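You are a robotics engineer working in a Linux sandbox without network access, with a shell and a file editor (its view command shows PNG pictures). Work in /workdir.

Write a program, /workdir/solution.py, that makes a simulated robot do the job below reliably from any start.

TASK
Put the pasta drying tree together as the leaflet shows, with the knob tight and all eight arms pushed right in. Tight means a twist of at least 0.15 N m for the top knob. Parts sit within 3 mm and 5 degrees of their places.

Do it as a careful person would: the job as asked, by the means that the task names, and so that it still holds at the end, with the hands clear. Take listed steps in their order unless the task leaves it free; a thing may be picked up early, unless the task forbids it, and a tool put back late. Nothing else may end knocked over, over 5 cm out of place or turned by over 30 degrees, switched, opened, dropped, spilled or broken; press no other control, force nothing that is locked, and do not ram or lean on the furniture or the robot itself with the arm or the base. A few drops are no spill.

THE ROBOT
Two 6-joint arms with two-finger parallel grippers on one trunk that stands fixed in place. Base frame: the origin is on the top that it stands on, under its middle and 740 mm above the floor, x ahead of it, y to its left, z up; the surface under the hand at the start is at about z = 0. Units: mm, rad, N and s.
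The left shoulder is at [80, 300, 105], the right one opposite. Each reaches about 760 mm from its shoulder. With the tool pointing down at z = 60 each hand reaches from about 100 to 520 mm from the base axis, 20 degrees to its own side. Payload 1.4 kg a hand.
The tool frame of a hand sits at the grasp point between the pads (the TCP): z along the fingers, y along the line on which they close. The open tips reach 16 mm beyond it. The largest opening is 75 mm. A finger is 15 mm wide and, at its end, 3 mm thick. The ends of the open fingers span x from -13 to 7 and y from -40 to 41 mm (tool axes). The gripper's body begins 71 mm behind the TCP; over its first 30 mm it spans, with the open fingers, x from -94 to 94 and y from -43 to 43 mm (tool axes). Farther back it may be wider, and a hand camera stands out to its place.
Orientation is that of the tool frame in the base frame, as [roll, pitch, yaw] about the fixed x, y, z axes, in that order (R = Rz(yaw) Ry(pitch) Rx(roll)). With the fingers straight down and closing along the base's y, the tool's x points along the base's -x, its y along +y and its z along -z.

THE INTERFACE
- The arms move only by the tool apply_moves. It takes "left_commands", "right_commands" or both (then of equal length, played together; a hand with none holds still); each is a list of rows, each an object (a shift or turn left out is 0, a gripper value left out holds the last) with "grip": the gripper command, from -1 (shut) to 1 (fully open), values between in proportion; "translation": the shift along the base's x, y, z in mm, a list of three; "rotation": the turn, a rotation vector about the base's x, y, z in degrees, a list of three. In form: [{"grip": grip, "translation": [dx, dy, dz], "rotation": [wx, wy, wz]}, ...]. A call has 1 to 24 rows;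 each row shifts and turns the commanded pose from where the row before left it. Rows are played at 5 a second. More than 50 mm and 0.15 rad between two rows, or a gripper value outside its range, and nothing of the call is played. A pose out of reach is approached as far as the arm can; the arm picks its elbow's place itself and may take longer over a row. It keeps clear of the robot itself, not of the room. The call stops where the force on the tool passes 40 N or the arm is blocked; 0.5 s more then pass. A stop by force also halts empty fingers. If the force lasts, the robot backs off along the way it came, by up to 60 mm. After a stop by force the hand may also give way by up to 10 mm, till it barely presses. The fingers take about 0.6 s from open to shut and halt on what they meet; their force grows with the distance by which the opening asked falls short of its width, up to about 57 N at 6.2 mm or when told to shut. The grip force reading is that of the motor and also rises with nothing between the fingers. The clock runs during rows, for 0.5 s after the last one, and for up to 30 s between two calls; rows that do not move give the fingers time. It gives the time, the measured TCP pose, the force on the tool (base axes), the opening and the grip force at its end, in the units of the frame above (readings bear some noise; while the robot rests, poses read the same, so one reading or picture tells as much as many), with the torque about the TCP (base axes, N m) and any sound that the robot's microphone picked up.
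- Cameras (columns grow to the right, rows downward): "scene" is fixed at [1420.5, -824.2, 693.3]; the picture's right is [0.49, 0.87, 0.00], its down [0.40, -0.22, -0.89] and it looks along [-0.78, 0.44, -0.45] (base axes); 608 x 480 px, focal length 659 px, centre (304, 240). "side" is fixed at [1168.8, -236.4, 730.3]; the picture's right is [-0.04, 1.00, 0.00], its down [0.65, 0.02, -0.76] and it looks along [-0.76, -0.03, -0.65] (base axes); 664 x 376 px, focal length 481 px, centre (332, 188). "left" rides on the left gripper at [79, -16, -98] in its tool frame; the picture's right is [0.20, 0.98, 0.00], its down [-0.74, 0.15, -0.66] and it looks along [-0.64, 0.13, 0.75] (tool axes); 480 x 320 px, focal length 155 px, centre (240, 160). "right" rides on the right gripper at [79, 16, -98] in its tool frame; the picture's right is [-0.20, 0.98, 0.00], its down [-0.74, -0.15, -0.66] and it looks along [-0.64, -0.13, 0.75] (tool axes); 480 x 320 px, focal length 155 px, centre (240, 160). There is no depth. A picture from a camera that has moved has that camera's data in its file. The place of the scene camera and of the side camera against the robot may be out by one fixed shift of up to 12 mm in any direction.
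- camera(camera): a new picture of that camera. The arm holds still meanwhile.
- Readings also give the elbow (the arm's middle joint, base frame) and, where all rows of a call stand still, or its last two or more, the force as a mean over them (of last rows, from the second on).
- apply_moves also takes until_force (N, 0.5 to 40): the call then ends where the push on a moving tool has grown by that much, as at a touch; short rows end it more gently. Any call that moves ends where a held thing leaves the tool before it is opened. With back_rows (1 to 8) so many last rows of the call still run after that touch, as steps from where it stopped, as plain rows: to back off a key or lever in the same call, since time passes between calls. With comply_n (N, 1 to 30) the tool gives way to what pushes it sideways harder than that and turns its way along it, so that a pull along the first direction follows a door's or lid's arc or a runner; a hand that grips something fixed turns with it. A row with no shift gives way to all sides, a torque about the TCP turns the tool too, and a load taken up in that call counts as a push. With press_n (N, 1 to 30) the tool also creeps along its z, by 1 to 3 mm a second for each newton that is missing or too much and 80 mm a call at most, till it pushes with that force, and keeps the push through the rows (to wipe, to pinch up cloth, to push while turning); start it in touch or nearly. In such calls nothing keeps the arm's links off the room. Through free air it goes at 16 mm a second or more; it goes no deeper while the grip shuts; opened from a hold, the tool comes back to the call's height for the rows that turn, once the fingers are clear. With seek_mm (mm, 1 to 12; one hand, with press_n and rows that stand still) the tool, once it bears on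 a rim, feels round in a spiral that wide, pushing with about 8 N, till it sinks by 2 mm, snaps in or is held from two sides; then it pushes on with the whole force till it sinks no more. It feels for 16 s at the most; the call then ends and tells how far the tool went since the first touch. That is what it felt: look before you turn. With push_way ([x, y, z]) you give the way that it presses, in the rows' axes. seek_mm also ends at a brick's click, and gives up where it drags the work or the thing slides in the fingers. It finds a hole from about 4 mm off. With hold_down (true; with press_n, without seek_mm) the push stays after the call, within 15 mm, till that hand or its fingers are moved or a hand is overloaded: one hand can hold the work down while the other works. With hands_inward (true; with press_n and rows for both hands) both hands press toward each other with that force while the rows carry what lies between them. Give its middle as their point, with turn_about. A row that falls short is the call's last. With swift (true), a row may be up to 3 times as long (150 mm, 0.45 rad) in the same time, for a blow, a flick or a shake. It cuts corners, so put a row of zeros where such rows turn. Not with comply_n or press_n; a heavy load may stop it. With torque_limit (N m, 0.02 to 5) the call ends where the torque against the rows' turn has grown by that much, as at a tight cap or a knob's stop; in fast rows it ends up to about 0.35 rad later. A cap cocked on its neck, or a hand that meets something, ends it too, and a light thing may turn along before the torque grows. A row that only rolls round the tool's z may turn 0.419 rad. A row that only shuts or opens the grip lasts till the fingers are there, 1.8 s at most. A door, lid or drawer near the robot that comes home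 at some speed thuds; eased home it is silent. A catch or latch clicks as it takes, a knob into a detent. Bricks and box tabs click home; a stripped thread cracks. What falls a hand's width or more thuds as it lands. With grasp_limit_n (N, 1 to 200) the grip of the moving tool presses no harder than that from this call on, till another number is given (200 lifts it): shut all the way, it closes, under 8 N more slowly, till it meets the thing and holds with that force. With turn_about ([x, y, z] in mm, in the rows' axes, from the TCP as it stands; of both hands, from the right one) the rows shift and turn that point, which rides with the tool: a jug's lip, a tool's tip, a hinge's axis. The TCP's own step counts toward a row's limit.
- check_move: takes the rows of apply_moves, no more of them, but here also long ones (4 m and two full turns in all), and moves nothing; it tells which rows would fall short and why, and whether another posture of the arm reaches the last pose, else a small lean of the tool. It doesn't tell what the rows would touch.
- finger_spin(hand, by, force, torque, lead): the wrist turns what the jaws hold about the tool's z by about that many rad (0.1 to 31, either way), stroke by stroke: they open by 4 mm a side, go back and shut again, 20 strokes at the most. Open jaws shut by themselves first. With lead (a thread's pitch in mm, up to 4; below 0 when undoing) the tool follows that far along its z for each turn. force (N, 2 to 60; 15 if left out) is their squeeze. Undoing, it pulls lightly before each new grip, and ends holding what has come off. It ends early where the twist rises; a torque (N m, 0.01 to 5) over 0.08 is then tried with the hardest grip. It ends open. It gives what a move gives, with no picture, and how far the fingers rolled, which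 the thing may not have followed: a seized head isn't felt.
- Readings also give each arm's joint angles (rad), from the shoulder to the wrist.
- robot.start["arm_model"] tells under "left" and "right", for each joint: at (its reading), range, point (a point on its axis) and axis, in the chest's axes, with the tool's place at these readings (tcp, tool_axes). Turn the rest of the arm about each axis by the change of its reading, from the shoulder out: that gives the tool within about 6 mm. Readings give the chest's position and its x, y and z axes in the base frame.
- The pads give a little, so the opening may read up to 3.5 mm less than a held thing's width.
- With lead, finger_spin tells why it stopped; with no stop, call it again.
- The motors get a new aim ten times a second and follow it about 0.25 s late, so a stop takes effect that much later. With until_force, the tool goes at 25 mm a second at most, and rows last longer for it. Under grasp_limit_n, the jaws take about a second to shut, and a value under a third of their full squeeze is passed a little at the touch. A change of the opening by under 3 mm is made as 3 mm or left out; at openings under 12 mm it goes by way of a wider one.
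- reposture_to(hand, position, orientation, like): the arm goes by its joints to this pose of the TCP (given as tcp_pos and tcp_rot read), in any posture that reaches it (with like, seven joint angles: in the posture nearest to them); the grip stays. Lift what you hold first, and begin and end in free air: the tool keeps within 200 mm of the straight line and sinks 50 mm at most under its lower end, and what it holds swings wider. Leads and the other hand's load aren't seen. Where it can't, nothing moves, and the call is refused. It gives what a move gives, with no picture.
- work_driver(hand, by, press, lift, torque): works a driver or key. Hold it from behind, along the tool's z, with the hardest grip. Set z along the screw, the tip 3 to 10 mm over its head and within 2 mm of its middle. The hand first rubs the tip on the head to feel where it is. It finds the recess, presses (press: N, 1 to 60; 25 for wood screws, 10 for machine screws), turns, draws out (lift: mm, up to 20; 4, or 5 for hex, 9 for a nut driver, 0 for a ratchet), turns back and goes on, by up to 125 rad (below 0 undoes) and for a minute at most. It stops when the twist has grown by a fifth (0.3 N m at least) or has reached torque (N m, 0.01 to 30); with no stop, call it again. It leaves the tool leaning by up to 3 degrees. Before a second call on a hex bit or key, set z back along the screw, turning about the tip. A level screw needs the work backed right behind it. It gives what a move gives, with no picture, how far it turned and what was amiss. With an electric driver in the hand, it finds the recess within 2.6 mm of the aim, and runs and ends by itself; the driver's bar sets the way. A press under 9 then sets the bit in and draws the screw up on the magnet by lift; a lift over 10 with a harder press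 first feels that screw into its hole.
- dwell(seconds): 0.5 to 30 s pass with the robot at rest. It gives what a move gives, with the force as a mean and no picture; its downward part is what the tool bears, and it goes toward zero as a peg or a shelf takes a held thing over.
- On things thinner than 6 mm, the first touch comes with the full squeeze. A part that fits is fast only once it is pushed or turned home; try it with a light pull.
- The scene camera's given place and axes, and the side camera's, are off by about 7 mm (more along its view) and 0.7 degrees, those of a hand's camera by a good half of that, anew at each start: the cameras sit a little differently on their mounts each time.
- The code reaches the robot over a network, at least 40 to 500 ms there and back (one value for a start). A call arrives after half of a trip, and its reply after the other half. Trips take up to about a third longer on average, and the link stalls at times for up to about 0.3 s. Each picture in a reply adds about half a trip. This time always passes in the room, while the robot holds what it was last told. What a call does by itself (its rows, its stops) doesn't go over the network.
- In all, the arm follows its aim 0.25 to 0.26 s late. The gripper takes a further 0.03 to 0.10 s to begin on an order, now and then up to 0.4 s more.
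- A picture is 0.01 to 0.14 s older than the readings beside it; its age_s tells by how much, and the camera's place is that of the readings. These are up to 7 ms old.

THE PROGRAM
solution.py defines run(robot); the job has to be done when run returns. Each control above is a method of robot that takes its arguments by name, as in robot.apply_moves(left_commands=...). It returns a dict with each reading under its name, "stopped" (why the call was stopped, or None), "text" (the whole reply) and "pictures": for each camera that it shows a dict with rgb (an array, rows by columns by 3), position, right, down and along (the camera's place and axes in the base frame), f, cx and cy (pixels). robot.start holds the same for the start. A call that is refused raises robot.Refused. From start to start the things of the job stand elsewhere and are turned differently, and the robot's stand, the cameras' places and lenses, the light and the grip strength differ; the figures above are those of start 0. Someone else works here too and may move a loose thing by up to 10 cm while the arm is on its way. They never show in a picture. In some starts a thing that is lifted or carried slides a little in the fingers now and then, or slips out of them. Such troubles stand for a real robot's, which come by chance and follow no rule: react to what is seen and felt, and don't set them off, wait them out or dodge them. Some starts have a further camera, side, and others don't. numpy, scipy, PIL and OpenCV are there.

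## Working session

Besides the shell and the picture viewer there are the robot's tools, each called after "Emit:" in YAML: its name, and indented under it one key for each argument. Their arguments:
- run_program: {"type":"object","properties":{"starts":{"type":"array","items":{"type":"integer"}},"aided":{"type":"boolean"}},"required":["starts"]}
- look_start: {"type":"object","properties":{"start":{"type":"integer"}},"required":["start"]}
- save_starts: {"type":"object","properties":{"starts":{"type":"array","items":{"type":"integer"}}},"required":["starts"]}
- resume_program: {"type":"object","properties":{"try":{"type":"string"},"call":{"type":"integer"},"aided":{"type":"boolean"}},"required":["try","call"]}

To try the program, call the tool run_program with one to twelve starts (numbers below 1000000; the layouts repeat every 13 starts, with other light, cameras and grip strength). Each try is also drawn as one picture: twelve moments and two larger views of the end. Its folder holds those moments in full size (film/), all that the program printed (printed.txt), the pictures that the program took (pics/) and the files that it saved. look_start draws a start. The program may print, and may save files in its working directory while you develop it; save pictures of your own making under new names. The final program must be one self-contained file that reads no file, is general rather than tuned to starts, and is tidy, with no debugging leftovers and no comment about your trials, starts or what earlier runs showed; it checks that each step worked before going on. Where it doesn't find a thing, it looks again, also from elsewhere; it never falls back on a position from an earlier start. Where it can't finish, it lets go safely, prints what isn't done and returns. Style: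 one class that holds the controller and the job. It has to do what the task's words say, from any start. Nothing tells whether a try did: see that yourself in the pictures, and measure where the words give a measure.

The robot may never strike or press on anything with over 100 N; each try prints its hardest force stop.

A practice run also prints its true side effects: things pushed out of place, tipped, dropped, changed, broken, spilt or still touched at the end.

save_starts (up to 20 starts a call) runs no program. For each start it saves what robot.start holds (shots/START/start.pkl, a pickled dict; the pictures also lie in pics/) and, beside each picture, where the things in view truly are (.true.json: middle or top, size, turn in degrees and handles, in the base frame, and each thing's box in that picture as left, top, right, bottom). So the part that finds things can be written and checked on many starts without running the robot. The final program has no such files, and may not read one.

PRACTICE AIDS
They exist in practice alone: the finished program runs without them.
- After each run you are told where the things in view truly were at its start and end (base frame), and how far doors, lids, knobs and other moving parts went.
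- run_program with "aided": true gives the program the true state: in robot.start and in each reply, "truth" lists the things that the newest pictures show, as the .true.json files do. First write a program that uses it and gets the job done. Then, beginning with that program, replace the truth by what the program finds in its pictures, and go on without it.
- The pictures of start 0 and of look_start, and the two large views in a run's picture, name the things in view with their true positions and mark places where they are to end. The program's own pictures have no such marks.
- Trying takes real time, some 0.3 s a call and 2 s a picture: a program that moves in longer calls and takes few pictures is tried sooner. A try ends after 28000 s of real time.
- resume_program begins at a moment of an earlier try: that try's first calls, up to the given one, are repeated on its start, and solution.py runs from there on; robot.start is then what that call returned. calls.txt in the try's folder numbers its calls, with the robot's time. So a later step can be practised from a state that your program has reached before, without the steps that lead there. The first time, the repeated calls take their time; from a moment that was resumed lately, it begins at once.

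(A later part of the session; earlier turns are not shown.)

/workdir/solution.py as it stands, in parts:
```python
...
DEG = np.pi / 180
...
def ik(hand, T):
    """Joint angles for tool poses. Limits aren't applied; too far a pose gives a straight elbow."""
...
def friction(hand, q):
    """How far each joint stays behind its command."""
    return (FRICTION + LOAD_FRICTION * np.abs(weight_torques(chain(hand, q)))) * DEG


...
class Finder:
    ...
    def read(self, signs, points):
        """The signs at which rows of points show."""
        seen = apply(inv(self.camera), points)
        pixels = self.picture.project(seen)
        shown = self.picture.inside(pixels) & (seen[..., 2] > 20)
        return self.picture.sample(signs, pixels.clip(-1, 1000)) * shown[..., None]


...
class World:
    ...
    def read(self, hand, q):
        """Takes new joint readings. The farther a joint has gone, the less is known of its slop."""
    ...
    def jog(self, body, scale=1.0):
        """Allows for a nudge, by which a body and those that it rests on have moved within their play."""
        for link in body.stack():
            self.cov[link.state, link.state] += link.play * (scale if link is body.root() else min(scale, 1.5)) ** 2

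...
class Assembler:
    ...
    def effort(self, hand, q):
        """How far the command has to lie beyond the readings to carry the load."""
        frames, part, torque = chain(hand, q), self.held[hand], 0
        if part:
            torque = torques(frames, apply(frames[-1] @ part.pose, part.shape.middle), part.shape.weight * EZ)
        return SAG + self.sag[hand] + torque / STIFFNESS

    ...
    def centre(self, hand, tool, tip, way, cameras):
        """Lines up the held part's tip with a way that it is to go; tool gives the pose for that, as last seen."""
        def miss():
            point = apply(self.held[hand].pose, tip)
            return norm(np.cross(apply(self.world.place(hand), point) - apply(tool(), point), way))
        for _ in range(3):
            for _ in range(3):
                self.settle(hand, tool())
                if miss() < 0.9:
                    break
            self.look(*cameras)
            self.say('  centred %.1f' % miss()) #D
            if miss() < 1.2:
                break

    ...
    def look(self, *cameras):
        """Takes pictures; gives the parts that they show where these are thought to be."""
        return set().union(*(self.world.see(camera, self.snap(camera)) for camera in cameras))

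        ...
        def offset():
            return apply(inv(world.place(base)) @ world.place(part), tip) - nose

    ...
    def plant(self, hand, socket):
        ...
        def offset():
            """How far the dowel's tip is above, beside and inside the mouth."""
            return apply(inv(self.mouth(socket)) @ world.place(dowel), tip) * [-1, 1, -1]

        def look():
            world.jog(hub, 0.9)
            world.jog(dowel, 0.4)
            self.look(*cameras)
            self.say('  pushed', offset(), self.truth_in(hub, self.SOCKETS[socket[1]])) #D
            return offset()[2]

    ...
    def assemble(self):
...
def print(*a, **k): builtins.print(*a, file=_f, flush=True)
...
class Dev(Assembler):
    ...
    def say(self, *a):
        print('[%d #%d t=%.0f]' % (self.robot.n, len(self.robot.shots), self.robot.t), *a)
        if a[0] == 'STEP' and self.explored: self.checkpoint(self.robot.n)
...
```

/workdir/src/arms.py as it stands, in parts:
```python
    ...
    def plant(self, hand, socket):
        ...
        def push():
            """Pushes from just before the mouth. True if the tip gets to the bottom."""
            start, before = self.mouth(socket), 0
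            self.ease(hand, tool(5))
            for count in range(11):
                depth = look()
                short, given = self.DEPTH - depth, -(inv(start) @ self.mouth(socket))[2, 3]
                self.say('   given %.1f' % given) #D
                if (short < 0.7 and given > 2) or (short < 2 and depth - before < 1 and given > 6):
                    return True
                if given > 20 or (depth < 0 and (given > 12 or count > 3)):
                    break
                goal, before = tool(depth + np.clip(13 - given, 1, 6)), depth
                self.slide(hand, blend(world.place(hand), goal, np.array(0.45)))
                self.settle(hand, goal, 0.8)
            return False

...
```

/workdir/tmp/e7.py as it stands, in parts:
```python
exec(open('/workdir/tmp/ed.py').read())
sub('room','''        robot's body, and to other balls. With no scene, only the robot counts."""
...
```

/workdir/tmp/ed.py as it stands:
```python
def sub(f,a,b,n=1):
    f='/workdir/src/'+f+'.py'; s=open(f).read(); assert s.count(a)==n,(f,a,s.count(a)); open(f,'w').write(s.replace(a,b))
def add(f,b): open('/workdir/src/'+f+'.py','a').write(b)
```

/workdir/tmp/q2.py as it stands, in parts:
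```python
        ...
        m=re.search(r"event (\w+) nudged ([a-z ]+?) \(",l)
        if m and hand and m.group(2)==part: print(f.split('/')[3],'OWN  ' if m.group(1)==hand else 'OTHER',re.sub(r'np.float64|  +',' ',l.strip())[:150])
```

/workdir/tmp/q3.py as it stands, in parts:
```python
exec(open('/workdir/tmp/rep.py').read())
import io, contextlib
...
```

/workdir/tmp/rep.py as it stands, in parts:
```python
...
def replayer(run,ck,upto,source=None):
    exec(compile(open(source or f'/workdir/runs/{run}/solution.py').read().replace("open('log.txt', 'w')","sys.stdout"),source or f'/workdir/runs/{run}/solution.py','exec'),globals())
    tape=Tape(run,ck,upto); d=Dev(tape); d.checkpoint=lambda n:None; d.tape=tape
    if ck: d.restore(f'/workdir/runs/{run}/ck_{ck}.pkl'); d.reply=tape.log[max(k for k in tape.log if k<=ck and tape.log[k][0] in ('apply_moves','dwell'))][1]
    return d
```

```bash
cd /workdir; ./st 044_start69 'push in arm 4' | grep -v given | cut -c1-130 | head -n 60; ./st 044_start74 'push in arm 7' | cut -c1-130 | paste -sd' ' | sed 's/\[[0-9]* #[0-9]*\] given/g/g' | sed 's/ \[\([0-9]* #[0-9]*\)\]/\n[\1]/g' | head -n 70
```

```text
[945 #303] STEP push in arm 4 1
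[945 #303] PAIR ('pale hub', 3) 1 11.5 [11. 6. 11. 5. 9.]
[945 #303] FETCH dowel direct 11.5 right detour inf None
[945 #303] TAKE right dowel [ -0. 6.93 21. 46.73 -46.73 80.93] [-74.07 42.86 78.68 56.35 -29.93 94.28]
[948 #304] hover [ 0.01 -0.04 -0. -0. 0. 0.01] [0.18 0.48 0.31 0.13 0.15 0.29]
[951 #305] at grasp [ 2.05 -2.03 0.95 0.13 0.13 -0.4 ]
[955 #306] lifted 11.5 [ 0.93 -0.14 -0.02 0.05 1.02 -0.04] [0.34 1.1 0.5 1.18 0.32 0.53]
[964 #309] PLANT right ('pale hub', 3) ['right', 'left'] [ -1.69 1.53 -28. ] [ 76.3 -46.07 124.09 65.18 18.67 -105.52]
[971 #311] centred 0.8
[975 #313] pushed [-4.17 5.61 -1.58] 
[981 #315] pushed [-2.33 1.38 -1.3 ] 
[987 #317] pushed [-1.49 0.6 -1.21] 
[991 #319] pushed [ 1.26 2.89 -8.35] 
[1001 #321] centred 0.4
[1005 #323] pushed [-1.52 5.95 -1.46] 
[1011 #325] pushed [-2.26 3.94 -1.33] 
[1017 #327] pushed [-2.35 3.79 -1.32] 
[1021 #329] pushed [ 1.96 4.12 -7.13] 
[1031 #331] centred 1.4
[1039 #333] centred 1.9
[1047 #335] centred 4.1
[1051 #337] pushed [-2.25 4. -1.56] 
[1057 #339] pushed [-2.54 0.86 -1.47] 
[1063 #341] pushed [-2.37 0.74 -1.31] 
[1067 #343] pushed [-0.6 0.28 -9.19] 
[1068 #343] FAILURE an arm doesn't go right in
[1068 #343] STEP push in arm 4 2
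[1080 #348] put dowel [-0.18 -0.98 0.5 -0.44 -0.43 -0.14]
[1083 #349] FETCH dowel direct 33.4 right detour 28.6 (12.0, 'right', array([120.21, -20.24, 6. ]))
[1091 #353] FETCH dowel direct 32.9 right detour 49.9 (11.5, 'right', array([ 221.28, -495.5 , 6. ]))
[1091 #353] TAKE right dowel [ -0. 10.88 -5.07 50.54 -50.54 79.34] [-20.48 17.87 117.92 51.28 24.06 -73.07]
[1095 #355] hover [ 1.94 -1.58 0.21 0.18 3.56 -0.38] [0.28 1.04 0.92 1.39 0.3 0.14]
[1098 #356] event right nudged dowel (0.51, 359) (0.76, 366) [-0.89 0.06 1.43 0.17 -1.23 -0. ]
[1098 #356] at grasp [-0.5 -2.33 0.74 0.13 -0.27 0.41]
[1101 #357] lifted 11.5 [ 0.15 0.11 1.86 -0.09 -1.59 0.08] [0.24 1. 0.77 1.14 0.26 0.52]
[1107 #360] PLANT right ('pale hub', 3) ['right', 'left'] [ -7.73 -2.7 -27.87] [ 91.27 -45.87 122.26 71.89 28.78 -92.02]
[1114 #362] centred 0.9
[1117 #364] pushed [ 0.36 4.89 -1.78] 
[1121 #366] pushed [ 0.18 4.44 -1.44] 
[1125 #368] pushed [ 1.07 4.3 -1.39] 
[1128 #370] pushed [ 5.09 4.66 -7.24] 
[1134 #372] centred 2.0
[1137 #374] centred 1.0
[1140 #376] pushed [-0.25 3.3 -1.55] 
[1144 #378] pushed [-0.61 2.86 -1.27] 
[1148 #380] pushed [ 0.09 2.48 -1.39] 
[1152 #382] pushed [ 4.6 4.19 -7.97] 
[1162 #384] centred 4.7
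[1168 #386] centred 1.3
[1175 #388] centred 1.9
[1178 #390] pushed [-0.45 3.73 -1.45] 
[1182 #392] pushed [-0.67 2.56 -1.37] 
[1186 #394] pushed [ 0.66 -0.04 10.55] 
[1191 #396] pushed [ 0.08 0.47 15.59] 
[1194 #397] event right nudged upper foot (0.59, 258) (0.79, 254) [ 0.69 3.6 0.01 0. 0. -0.14]
[1194 #397] event right nudged dowel (0.33, 187) (0.89, 209) [ 0.26 -0.05 0.37 -2. 2.44 0.14]
[1195 #398] pushed [ 0.63 -0.14 13.89] 
[1198 #399] event right nudged upper foot (0.59, 222) (0.86, 206) [ 1.59 3.48 -0. -0. 0. -0.17]
[1199 #400] pushed [-0.11 0.34 13.62] 
[1202 #401] event right nudged upper foot (0.54, 226) (0.87, 219) [ 1.78 2.88 -0. -0. 0. -0.56]
[808 #245] STEP push in arm 7 1
[808 #245] PAIR ('dark hub', 2) 4 5.9 [6. 6.]
[808 #245] FETCH dowel direct 5.9 right detour inf None
[808 #245] TAKE right dowel [ 2.06 7.7 0.7 84.35 64.72 -77.29] [-53.91 34.8 84.3 48.25 9.77 -70.26]
[811 #246] hover [-0. -0.01 0.01 0.02 0. 0. ] [0.21 0.39 0.31 0.14 0.16 0.24]
[814 #247] at grasp [-1.1 0.26 0.26 -0.23 0.17 -0.2 ]
[817 #248] lifted 11.0 [-1.48 0.1 -0.55 -0.02 -0.15 -0.06] [0.35 0.76 0.34 0.9 0.42 0.53]
[828 #251] PLANT right ('dark hub', 2) ['right', 'left'] [ 0.6 0.59 -29.33] [ 93.75 -26.01 112.22 50.46 46.67 -55.69]
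[840 #253] centred 0.9
[844 #255] pushed [0.43 0.38 2.96]  g 0.2
[849 #256] event right nudged dark hub (0.53, 135) (0.9, 169) [ 0.43 0.21 -0.09 0.69 0.25 -1.61]
[850 #257] pushed [0.26 0.38 8.28]  g -0.2
[856 #259] pushed [ 0.78 0.38 13.47]  g -0.4
[862 #261] pushed [ 0.12 0.41 14.92]  g 2.1
[868 #263] pushed [ 0.47 0.35 14.67]  g 6.8
[874 #265] pushed [ 0.43 0.15 14.62]  g 11.7
[879 #267] pushed [ 0.39 0.46 14.78]  g 13.0
[884 #269] pushed [ 0.18 0.42 14.85]  g 12.3
[890 #271] pushed [ 0.3 0.55 14.84]  g 13.1
[896 #273] pushed [ 0.21 0.5 14.81]  g 12.5
[902 #275] pushed [ 0.28 0.5 14.81]  g 13.0
[910 #277] pushed [ 0.61 1.44 -6.87] 
[916 #279] centred 0.5
[920 #281] pushed [0.4 0.43 1.53]  g 0.4
[926 #283] pushed [0.59 0.21 7.22]  g 0.4
[932 #285] pushed [ 0.42 0.53 11.36]  g 0.3
[938 #287] pushed [ 0.31 0.46 14.87]  g 1.5
[944 #289] pushed [ 0.41 0.43 14.82]  g 6.0
[950 #291] pushed [ 0.66 0.52 14.64]  g 11.5
[956 #293] pushed [ 0.25 0.62 14.87]  g 11.4
[962 #295] pushed [ 0.35 0.61 14.86]  g 12.3
[968 #297] pushed [ 0.15 0.52 14.88]  g 11.5
[974 #299] pushed [ 0.36 0.6 14.71]  g 12.5
[980 #301] pushed [ 0.15 0.47 14.94]  g 11.8
[988 #303] pushed [ 1.07 0.77 -7.27] 
[998 #305] centred 0.4
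[1002 #307] pushed [ 1.58 0.49 -1.47]  g 4.1
[1008 #309] pushed [0.42 0.43 4.73]  g 1.4
[1013 #310] event right nudged dark hub (0.5, 143) (0.87, 172) [ 0.72 0.23 -0.13 0.59 0.31 -1.29]
[1014 #311] pushed [0.6 0.37 9.3 ]  g 0.7
[1020 #313] pushed [ 0.66 0.46 13.92]  g 0.9
[1026 #315] pushed [ 0.38 0.55 14.8 ]  g 5.9
[1032 #317] pushed [ 0.39 0.44 14.86]  g 10.5
[1038 #319] pushed [ 0.47 0.67 14.86]  g 12.1
[1043 #321] pushed [ 0.22 0.67 14.9 ]  g 12.0
[1048 #323] pushed [ 0.09 0.47 14.87]  g 12.0
[1053 #325] pushed [ 0.38 0.62 14.63]  g 12.4
[1058 #327] pushed [ 0.19 0.64 14.6 ]  g 12.1
[1065 #329] pushed [ 0.78 2.76 -8.05] 
[1066 #329] FAILURE an arm doesn't go right in
[1066 #329] STEP push in arm 7 2
[1081 #336] event left nudged dowel (0.57, 162) (0.88, 162) [ 0.34 2.73 -1.45 -2.61 0.2 0.2 ]
[1081 #336] PLANT right ('dark hub', 0) ['right', 'left'] [ -0.71 -1.94 -30.45] [-13.86 -17.67 105.72 53.34 -50.74 47.42]
[1086 #338] centred 0.6
[1090 #340] pushed [ 0.58 -0.47 2.3 ]  g 1.1
[1096 #342] pushed [ 0.41 -0.45 9.48]  g 0.4
[1102 #344] pushed [ 0.23 -0.42 15.36]  g 1.5
[1108 #346] event left nudged pale hub (0.52, 108) (0.81, 109) [-0.12 -0.9 -0.03 0.5 -0.11 0.16]
[1108 #346] pushed [ 0.32 0.75 14.65]  g 9.1
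[1114 #348] pushed [ 0.06 0.11 15.72]  g 10.7
[1120 #350] pushed [ 0.01 -0.06 15.87]  g 12.3
[1124 #352] PLANTED ('dark hub', 0) 17.0 
```

```bash
cd /workdir; cat tmp/rA.txt tmp/rC.txt | cut -c1-150; cat > tmp/r6.py <<'EOF'
exec(open('/workdir/tmp/rep.py').read())
RUN,ck,upto=sys.argv[1],int(sys.argv[2]),int(sys.argv[3])
src=open(f'/workdir/runs/{RUN}/solution.py').read()
src=src.replace("""        def look():
            world.jog(hub, 0.9)""","""        def look():
            self.say('  before look', offset(), 'aim-q', (ik(hand, self.aim[hand]) - self.effort(hand, world.joints[hand]) - world.joints[hand]) / DEG, 'fr', friction(hand, world.joints[hand]) / DEG, 'sag', self.sag[hand] / DEG, self.reply[hand + '_ft_force'])
            world.jog(hub, 0.9)""").replace("""            self.say('  centred %.1f' % miss()) #D""","""            self.say('  centred %.1f' % miss(), 'aim-q', (ik(hand, self.aim[hand]) - self.effort(hand, self.world.joints[hand]) - self.world.joints[hand]) / DEG, 'sag', self.sag[hand] / DEG)""")
open('/workdir/tmp/r6s.py','w').write(src)
d=replayer(RUN,ck,upto,'/workdir/tmp/r6s.py')
try: d.assemble()
except Stop as e: print('stop',e)
EOF
./py tmp/r6.py 044_start69 945 1068 2>&1 | sed 's/np.float64//g; s/  */ /g; s/ t=[0-9]*//' | grep -v given | tail -n 48 | cut -c1-200
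```

```text
044_start74 ('ORDERS', [64, 70, 76, 87]) err 3.7 5.3 unknown [] leaflet 0.95 table 5353 blocked 4143 23s
044_start72 ('ORDERS', [115, 108, 64, 95]) err 11.9 13.3 unknown [] leaflet 0.92 table 5581 blocked 7366 26s
[945 #0] STEP push in arm 4 1
[945 #0] PAIR ('pale hub', 3) 1 11.5 [11. 6. 11. 5. 9.]
[945 #0] FETCH dowel direct 11.5 right detour inf None
[945 #0] TAKE right dowel [ -0. 6.93 21. 46.73 -46.73 80.93] [-74.07 42.86 78.68 56.35 -29.93 94.28]
[948 #1] hover [ 0.01 -0.04 -0. -0. 0. 0.01] [0.18 0.48 0.31 0.13 0.15 0.29]
[951 #2] at grasp [ 2.05 -2.03 0.95 0.13 0.13 -0.4 ]
[955 #3] lifted 11.5 [ 0.93 -0.14 -0.02 0.05 1.02 -0.04] [0.34 1.1 0.5 1.18 0.32 0.53]
[964 #6] PLANT right ('pale hub', 3) ['right', 'left'] [ -1.69 1.53 -28. ] [ 76.3 -46.07 124.09 65.18 18.67 -105.52]
[971 #8] centred 0.8 aim-q [ 0.72 0.1 -0.14 0.17 0.26 0.47] sag [-0.08 0.13 -0.19 0.2 -0.06 -0.15]
[973 #8] before look [-3.92 3.88 5.13] aim-q [ 0.36 0.11 -0.41 -0.61 0.09 -0.01] fr [0.32 0.58 1.08 0.99 0.7 0.55] sag [-0.08 0.13 -0.19 0.2 -0.06 -0.15] [-0.5, -0.4, -1.1]
[975 #10] pushed [-4.17 5.61 -1.58] 
[979 #10] before look [-2.72 -2.55 0.85] aim-q [-0.08 -0.04 -0.03 -0.02 0.11 -0.02] fr [0.32 0.56 1.08 0.99 0.69 0.55] sag [-0.38 -0.02 -0.29 0.11 0.38 -0.24] [-0.4, -0.9, -1.0]
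[981 #12] pushed [-2.33 1.38 -1.3 ] 
[985 #12] before look [-0.97 2.29 -1.67] aim-q [-0.04 0.08 -0.02 -0.12 -0.01 -0.06] fr [0.32 0.55 1.07 0.99 0.69 0.55] sag [-0.47 0.27 -0.39 -0.33 0.38 -0.46] [-1.7, -1.4, -1.9]
[987 #14] pushed [-1.49 0.6 -1.21] 
[989 #14] before look [ -0.74 1.79 -20.85] aim-q [ 0.24 -0.21 -1.11 1.04 0.41 0.41] fr [0.32 0.57 1.07 0.97 0.7 0.55] sag [-0.08 0.13 -0.19 0.2 -0.06 -0.15] [2.6, 0.2, -2.8]
[991 #16] pushed [ 1.26 2.89 -8.35] 
[1001 #18] centred 0.4 aim-q [ 0.48 0.03 -0.09 0.02 0.24 0.43] sag [-0.44 0.11 -0.27 0.16 -0.19 -0.37]
[1003 #18] before look [-0.86 4.72 5.79] aim-q [ 0.7 0.16 0.05 -0.81 0.02 0.14] fr [0.32 0.57 1.08 0.99 0.69 0.55] sag [-0.44 0.11 -0.27 0.16 -0.19 -0.37] [-1.6, 0.2, -0.9]
[1005 #20] pushed [-1.52 5.95 -1.46] 
[1009 #20] before look [-1.19 0.76 1.62] aim-q [ 0.05 0.05 0. -0.12 0.13 0.05] fr [0.32 0.56 1.07 1. 0.68 0.55] sag [-0.29 0.3 -0.24 -0.32 0.31 -0.19] [-4.3, 1.3, -0.5]
[1011 #22] pushed [-2.26 3.94 -1.33] 
[1015 #22] before look [-1.17 1.6 -2.07] aim-q [ 0.04 0.05 0.02 -0.16 0.11 0.01] fr [0.32 0.55 1.07 0.99 0.68 0.55] sag [-0.12 0.48 -0.19 -0.9 0.76 -0.11] [-2.5, 0.4, -0.5]
[1017 #24] pushed [-2.35 3.79 -1.32] 
[1019 #24] before look [ -0.4 5.96 -20.5 ] aim-q [ 0.3 -0.2 -0.18 0.95 0.25 0.22] fr [0.32 0.57 1.07 0.98 0.69 0.55] sag [-0.44 0.11 -0.27 0.16 -0.19 -0.37] [2.0, -0.7, -1.0]
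[1021 #26] pushed [ 1.96 4.12 -7.13] 
[1031 #28] centred 1.4 aim-q [ 0.63 0.01 -0.07 0.08 0.11 0.59] sag [-0.09 0.09 -0.3 0.27 -0.08 -0.12]
[1039 #30] centred 1.9 aim-q [ 0.68 0.02 -0.09 0.02 0.13 0.44] sag [ 0.09 0.26 -0.45 0.26 -0.16 -0.22]
[1047 #32] centred 4.1 aim-q [ 0.65 0.16 -0.12 -0.08 -0.01 0.52] sag [ 0.12 0.26 -0.28 0.1 -0.28 -0.16]
[1049 #32] before look [-2.53 2.13 4.29] aim-q [ 0.05 0. -0.16 -0.62 0.05 -0.06] fr [0.32 0.57 1.08 0.99 0.69 0.55] sag [ 0.12 0.26 -0.28 0.1 -0.28 -0.16] [-1.5, 0.1, -3.0]
[1051 #34] pushed [-2.25 4. -1.56] 
[1055 #34] before look [-1.8 -3.1 -0.39] aim-q [-0.15 0.01 0.03 -0.12 0.14 -0.04] fr [0.32 0.56 1.08 1. 0.68 0.55] sag [-0.52 0.27 -0.17 -0.34 0.25 -0.34] [-0.5, -0.7, -0.8]
[1057 #36] pushed [-2.54 0.86 -1.47] 
[1061 #36] before look [-1.29 1.48 0.1 ] aim-q [ 0.03 0.08 -0.05 -0.08 0.06 0.01] fr [0.32 0.55 1.07 0.99 0.68 0.55] sag [-0.44 0.55 -0.33 -0.68 0.49 -0.33] [-1.7, 0.3, 0.1]
[1063 #38] pushed [-2.37 0.74 -1.31] 
[1065 #38] before look [ -2.51 0.43 -21.29] aim-q [ 0.32 -0.54 -0.14 0.96 0.77 0.76] fr [0.32 0.57 1.07 0.98 0.69 0.55] sag [ 0.12 0.26 -0.28 0.1 -0.28 -0.16] [2.9, 0.6, -1.4]
[1067 #40] pushed [-0.6 0.28 -9.19] 
[1068 #40] FAILURE an arm doesn't go right in
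[1068 #40] STEP push in arm 4 2
stop (1069, 'dwell', 'dwell')
```

```bash
cd /workdir; python3 - <<'EOF'
exec(open('/workdir/tmp/ed.py').read())
sub('arms','''(short < 2 and depth - before < 1 and given > 6):''','''(short < 3.2 and depth - before < 1 and given > max(6, 4 * short - 2)):''')
EOF
grep -n "short < 3.2" src/arms.py | awk '{print length($0)}'; sleep 500; cat tmp/rA.txt tmp/rC.txt | cut -c1-150
```

```text
124
044_start74 ('ORDERS', [64, 70, 76, 87]) err 3.7 5.3 unknown [] leaflet 0.95 table 5353 blocked 4143 23s
044_start71 ('ORDERS', [97, 104, 105, 98]) err 5.8 9.6 unknown [] leaflet 0.93 table 5686 blocked 7064 25s
044_start69 ('ORDERS', [66, 63, 84, 60]) err 2.7 6.3 unknown [] leaflet 0.85 table 5156 blocked 4416 31s
044_start67 ('ORDERS', [85, 126, 115, 115]) err 4.5 6.3 unknown [] leaflet 0.95 table 5641 blocked 7295 20s
044_start65 ('ORDERS', [88, 100, 99, 97]) err 5.5 7.8 unknown [] leaflet 0.93 table 5083 blocked 7669 20s
043_start63 ('ORDERS', [121, 126, 111, 112]) err 1.7 3.0 unknown [] leaflet 0.88 table 5420 blocked 7591 20s
043_start61 ('ORDERS', [64, 67, 53, 87]) err 4.1 7.9 unknown [] leaflet 0.94 table 5252 blocked 4418 20s
043_start59 ('ORDERS', [104, 117, 99, 71]) err 12.5 13.8 unknown [] leaflet 0.91 table 5222 blocked 7359 19s
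043_start57 ('ORDERS', [70, 107, 68, 120]) err 4.5 8.1 unknown [] leaflet 0.91 table 6080 blocked 7097 23s
043_start54 ('ORDERS', [112, 116, 113, 98]) err 2.0 4.1 unknown [] leaflet 0.90 table 5521 blocked 6971 20s
042_start90 ('ORDERS', [113, 107, 110, 107]) err 2.2 4.6 unknown [] leaflet 0.90 table 5152 blocked 7492 19s
042_start56 ('ORDERS', [81, 84, 86, 81]) err 2.3 5.7 unknown [] leaflet 0.86 table 5105 blocked 4466 22s
042_start49 ('ORDERS', [95, 101, 74, 96]) err 9.5 12.2 unknown [] leaflet 0.92 table 5078 blocked 7654 24s
042_start42 ('ORDERS', [123, 123, 112, 113]) err 5.3 9.9 unknown [] leaflet 0.94 table 5870 blocked 6725 23s
041_start50 ('ORDERS', [119, 123, 110, 120]) err 2.4 3.2 unknown [] leaflet 0.89 table 5563 blocked 7117 24s
041_start47 ('ORDERS', [87, 97, 70, 88]) err 6.3 10.2 unknown [] leaflet 0.84 table 5800 blocked 4057 22s
041_start45 ('ORDERS', [106, 113, 100, 97]) err 4.7 8.0 unknown [] leaflet 0.93 table 5687 blocked 7319 22s
041_start41 ('ORDERS', [119, 124, 95, 113]) err 3.5 5.5 unknown [] leaflet 0.89 table 5728 blocked 7099 22s
041_start38 ('ORDERS', [99, 109, 104, 66]) err 1.0 2.5 unknown [] leaflet 0.93 table 4996 blocked 7710 22s
039_start36 ('ORDERS', [102, 110, 99, 100]) err 7.1 8.9 unknown [] leaflet 0.85 table 5114 blocked 7483 21s
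039_start34 ('ORDERS', [76, 78, 81, 90]) err 5.4 8.9 unknown [] leaflet 0.88 table 5474 blocked 4041 21s
039_start32 ('ORDERS', [112, 118, 103, 106]) err 2.7 5.3 unknown [] leaflet 0.90 table 5595 blocked 6999 22s
039_start30 ('ORDERS', [78, 80, 84, 71]) err 3.4 6.2 unknown [] leaflet 0.88 table 4995 blocked 4512 20s
039_start28 ('ORDERS', [124, 118, 114, 113]) err 4.6 6.9 unknown [] leaflet 0.92 table 5548 blocked 6961 23s
038_start26 ('ORDERS', [112, 113, 113, 105]) err 6.1 9.3 unknown [] leaflet 0.93 table 4950 blocked 7502 26s
044_start72 ('ORDERS', [115, 108, 64, 95]) err 11.9 13.3 unknown [] leaflet 0.92 table 5581 blocked 7366 26s
044_start70 ('ORDERS', [93, 101, 97, 111]) err 4.4 8.4 unknown [] leaflet 0.87 table 5776 blocked 7043 28s
044_start68 ('ORDERS', [120, 111, 119, 117]) err 8.7 11.5 unknown [] leaflet 0.87 table 5535 blocked 6807 29s
044_start66 ('ORDERS', [92, 90, 117, 98]) err 4.4 7.9 unknown [] leaflet 0.90 table 5517 blocked 7145 19s
044_start129 ('ORDERS', [101, 115, 106, 111]) err 2.4 4.5 unknown [] leaflet 0.92 table 5208 blocked 7519 20s
043_start62 ('ORDERS', [96, 94, 105, 103]) err 7.7 11.6 unknown [] leaflet 0.90 table 5200 blocked 7539 19s
043_start60 ('ORDERS', [88, 89, 82, 90]) err 5.6 9.3 unknown [] leaflet 0.85 table 5851 blocked 4133 20s
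043_start58 ('ORDERS', [67, 102, 97, 102]) err 2.6 3.0 unknown [] leaflet 0.89 table 5854 blocked 6988 19s
043_start55 ('ORDERS', [114, 112, 122, 116]) err 5.8 10.5 unknown [] leaflet 0.92 table 5628 blocked 6837 19s
043_start52 ('ORDERS', [110, 108, 100, 96]) err 4.2 10.0 unknown [] leaflet 0.89 table 4981 blocked 7433 19s
042_start77 ('ORDERS', [109, 111, 105, 100]) err 1.8 4.4 unknown [] leaflet 0.91 table 5089 blocked 7372 20s
042_start53 ('ORDERS', [110, 121, 114, 92]) err 4.4 8.1 unknown [] leaflet 0.92 table 5681 blocked 6961 23s
042_start44 ('ORDERS', [115, 126, 106, 121]) err 3.2 7.1 unknown [] leaflet 0.90 table 5335 blocked 7168 25s
042_start39 ('ORDERS', [100, 107, 113, 113]) err 6.5 7.4 unknown [] leaflet 0.92 table 5339 blocked 7536 23s
041_start48 ('ORDERS', [69, 71, 86, 85]) err 4.4 6.2 unknown [] leaflet 0.97 table 5518 blocked 4069 23s
041_start46 ('ORDERS', [103, 114, 86, 83]) err 10.7 12.7 unknown [] leaflet 0.92 table 5581 blocked 7077 23s
041_start43 ('ORDERS', [90, 92, 85, 85]) err 2.6 5.7 unknown [] leaflet 0.87 table 5073 blocked 4564 22s
041_start40 ('ORDERS', [86, 80, 108, 101]) err 4.5 9.2 unknown [] leaflet 0.90 table 5665 blocked 6980 21s
039_start37 ('ORDERS', [128, 118, 123, 124]) err 3.3 5.8 unknown [] leaflet 0.92 table 5554 blocked 7202 22s
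039_start35 ('ORDERS', [71, 73, 44, 82]) err 2.8 3.8 unknown [] leaflet 0.90 table 5561 blocked 4183 23s
039_start33 ('ORDERS', [106, 102, 103, 75]) err 8.6 11.3 unknown [] leaflet 0.92 table 5536 blocked 7200 22s
039_start31 ('ORDERS', [112, 120, 111, 114]) err 2.8 7.5 unknown [] leaflet 0.90 table 5606 blocked 7132 22s
039_start29 ('ORDERS', [115, 104, 122, 116]) err 7.0 10.1 unknown [] leaflet 0.92 table 5565 blocked 7090 22s
039_start27 ('ORDERS', [92, 79, 115, 109]) err 4.7 7.4 unknown [] leaflet 0.84 table 5452 blocked 7262 24s
038_start25 ('ORDERS', [110, 111, 110, 105]) err 2.4 4.0 unknown [] leaflet 0.92 table 5068 blocked 7343 27s
```

```bash
cd /workdir && ls && cat tmp/rA.txt tmp/rC.txt 2>/dev/null | tail -30; ps aux | grep -c "r5.py"; awk 'length>120{print FILENAME": "FNR": "$0}' src/*.py | grep -v "#D$" | head
```

```text
__pycache__
bak
lg
mk.sh
old
pics
py
runs
shots
sm
solution.py
src
st
start0
tmp
tools_ba.py
tools_crop.py
tools_dev.py
tools_fit.py
tools_mont.py
tools_sheet.py
tools_truth.py
038_start26 ('ORDERS', [112, 113, 113, 105]) err 6.1 9.3 unknown [] leaflet 0.93 table 4950 blocked 7502 26s
038_start24 ('ORDERS', [119, 124, 111, 113]) err 4.3 5.8 unknown [] leaflet 0.91 table 5300 blocked 7377 37s
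038_start22 ('ORDERS', [52, 76, 36, 77]) err 4.1 6.1 unknown [] leaflet 0.96 table 5503 blocked 4279 26s
044_start72 ('ORDERS', [115, 108, 64, 95]) err 11.9 13.3 unknown [] leaflet 0.92 table 5581 blocked 7366 26s
044_start70 ('ORDERS', [93, 101, 97, 111]) err 4.4 8.4 unknown [] leaflet 0.87 table 5776 blocked 7043 28s
044_start68 ('ORDERS', [120, 111, 119, 117]) err 8.7 11.5 unknown [] leaflet 0.87 table 5535 blocked 6807 29s
044_start66 ('ORDERS', [92, 90, 117, 98]) err 4.4 7.9 unknown [] leaflet 0.90 table 5517 blocked 7145 19s
044_start129 ('ORDERS', [101, 115, 106, 111]) err 2.4 4.5 unknown [] leaflet 0.92 table 5208 blocked 7519 20s
043_start62 ('ORDERS', [96, 94, 105, 103]) err 7.7 11.6 unknown [] leaflet 0.90 table 5200 blocked 7539 19s
043_start60 ('ORDERS', [88, 89, 82, 90]) err 5.6 9.3 unknown [] leaflet 0.85 table 5851 blocked 4133 20s
043_start58 ('ORDERS', [67, 102, 97, 102]) err 2.6 3.0 unknown [] leaflet 0.89 table 5854 blocked 6988 19s
043_start55 ('ORDERS', [114, 112, 122, 116]) err 5.8 10.5 unknown [] leaflet 0.92 table 5628 blocked 6837 19s
043_start52 ('ORDERS', [110, 108, 100, 96]) err 4.2 10.0 unknown [] leaflet 0.89 table 4981 blocked 7433 19s
042_start77 ('ORDERS', [109, 111, 105, 100]) err 1.8 4.4 unknown [] leaflet 0.91 table 5089 blocked 7372 20s
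042_start53 ('ORDERS', [110, 121, 114, 92]) err 4.4 8.1 unknown [] leaflet 0.92 table 5681 blocked 6961 23s
042_start44 ('ORDERS', [115, 126, 106, 121]) err 3.2 7.1 unknown [] leaflet 0.90 table 5335 blocked 7168 25s
042_start39 ('ORDERS', [100, 107, 113, 113]) err 6.5 7.4 unknown [] leaflet 0.92 table 5339 blocked 7536 23s
041_start48 ('ORDERS', [69, 71, 86, 85]) err 4.4 6.2 unknown [] leaflet 0.97 table 5518 blocked 4069 23s
041_start46 ('ORDERS', [103, 114, 86, 83]) err 10.7 12.7 unknown [] leaflet 0.92 table 5581 blocked 7077 23s
041_start43 ('ORDERS', [90, 92, 85, 85]) err 2.6 5.7 unknown [] leaflet 0.87 table 5073 blocked 4564 22s
041_start40 ('ORDERS', [86, 80, 108, 101]) err 4.5 9.2 unknown [] leaflet 0.90 table 5665 blocked 6980 21s
039_start37 ('ORDERS', [128, 118, 123, 124]) err 3.3 5.8 unknown [] leaflet 0.92 table 5554 blocked 7202 22s
039_start35 ('ORDERS', [71, 73, 44, 82]) err 2.8 3.8 unknown [] leaflet 0.90 table 5561 blocked 4183 23s
039_start33 ('ORDERS', [106, 102, 103, 75]) err 8.6 11.3 unknown [] leaflet 0.92 table 5536 blocked 7200 22s
039_start31 ('ORDERS', [112, 120, 111, 114]) err 2.8 7.5 unknown [] leaflet 0.90 table 5606 blocked 7132 22s
039_start29 ('ORDERS', [115, 104, 122, 116]) err 7.0 10.1 unknown [] leaflet 0.92 table 5565 blocked 7090 22s
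039_start27 ('ORDERS', [92, 79, 115, 109]) err 4.7 7.4 unknown [] leaflet 0.84 table 5452 blocked 7262 24s
038_start25 ('ORDERS', [110, 111, 110, 105]) err 2.4 4.0 unknown [] leaflet 0.92 table 5068 blocked 7343 27s
038_start23 ('ORDERS', [96, 98, 84, 101]) err 8.2 12.0 unknown [] leaflet 0.85 table 5144 blocked 7576 38s
038_start21 ('ORDERS', [87, 95, 78, 84]) err 6.1 11.7 unknown [] leaflet 0.89 table 5421 blocked 4067 23s
3
src/arms.py: 87:                 if (short < 0.7 and given > 2) or (short < 3.2 and depth - before < 1 and given > max(6, 4 * short - 2)):
src/dev.py: 8: NAMES={'lower cross foot':'lower foot','upper cross foot':'upper foot','pasta tree post':'post','pale hub':'pale hub','dark hub':'dark hub','spacer collar':'collar','top knob':'knob','drying arm':'dowel'}
src/dev.py: 13:         self.robot = robot; self.start = robot.start; self.log = []; self.shots = []; self.plays = []; self.n = 0; self.truth = robot.start.get('truth'); self.owner = None; self.Refused = robot.Refused; self.t = 0; self.wall = 0
src/dev.py: 21:             extra = [l for l in r['text'].split('\n') if l and not l.startswith(('left_', 'right_', 'time', 'chest', 'taken', 'every row')) and 'joints allow' not in l]
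src/dev.py: 25:                 self.shots.append(dict(p, rgb=cv2.imencode('.jpg', np.asarray(p['rgb'])[..., ::-1], [1, 93])[1], cam=kw['camera'], n=self.n, joints=dict(w.joints), opening=dict(w.opening), truth=r.get('truth')))
src/dev.py: 31:         if isinstance(o, type) and globals().get(o.__name__) is o and o.__name__ in ('Shape', 'Body', 'World', 'Room', 'Picture', 'Spy', 'Dev'): return o.__name__
src/dev.py: 33:         if type(o).__name__ in ('Shape', 'Body', 'World', 'Room', 'Picture'): return object.__new__, (type(o),), o.__dict__
src/dev.py: 46:         shot['camera'] = W.place(W.cameras[c]); shot['parts'] = [(p.name, W.place(p), p in s, W.fits.get(p)) for p in W.parts]
src/dev.py: 55:         R = self.room; keep = R.views, R.space; R.dev = None; R.views, R.space = [(*v[:4], cv2.imencode('.png', v[4])[1]) for v in R.views], None
src/dev.py: 62:         fresh = self.world; state, n = DevUnpickler(open(path, 'rb')).load(); self.__dict__.update(state); self.robot.n = n
```

```bash
cd /workdir; wc -l src/*.py
```

```text
   221 src/arms.py
   425 src/control.py
    86 src/dev.py
   193 src/finder.py
   338 src/job.py
   279 src/kin.py
   128 src/knob.py
    48 src/lab.py
   169 src/picture.py
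   224 src/room.py
   274 src/shapes.py
   375 src/world.py
    18 src/x1.py
    21 src/x2.py
    36 src/x3.py
    14 src/x4.py
    37 src/x5.py
    53 src/x6.py
  2939 total
```

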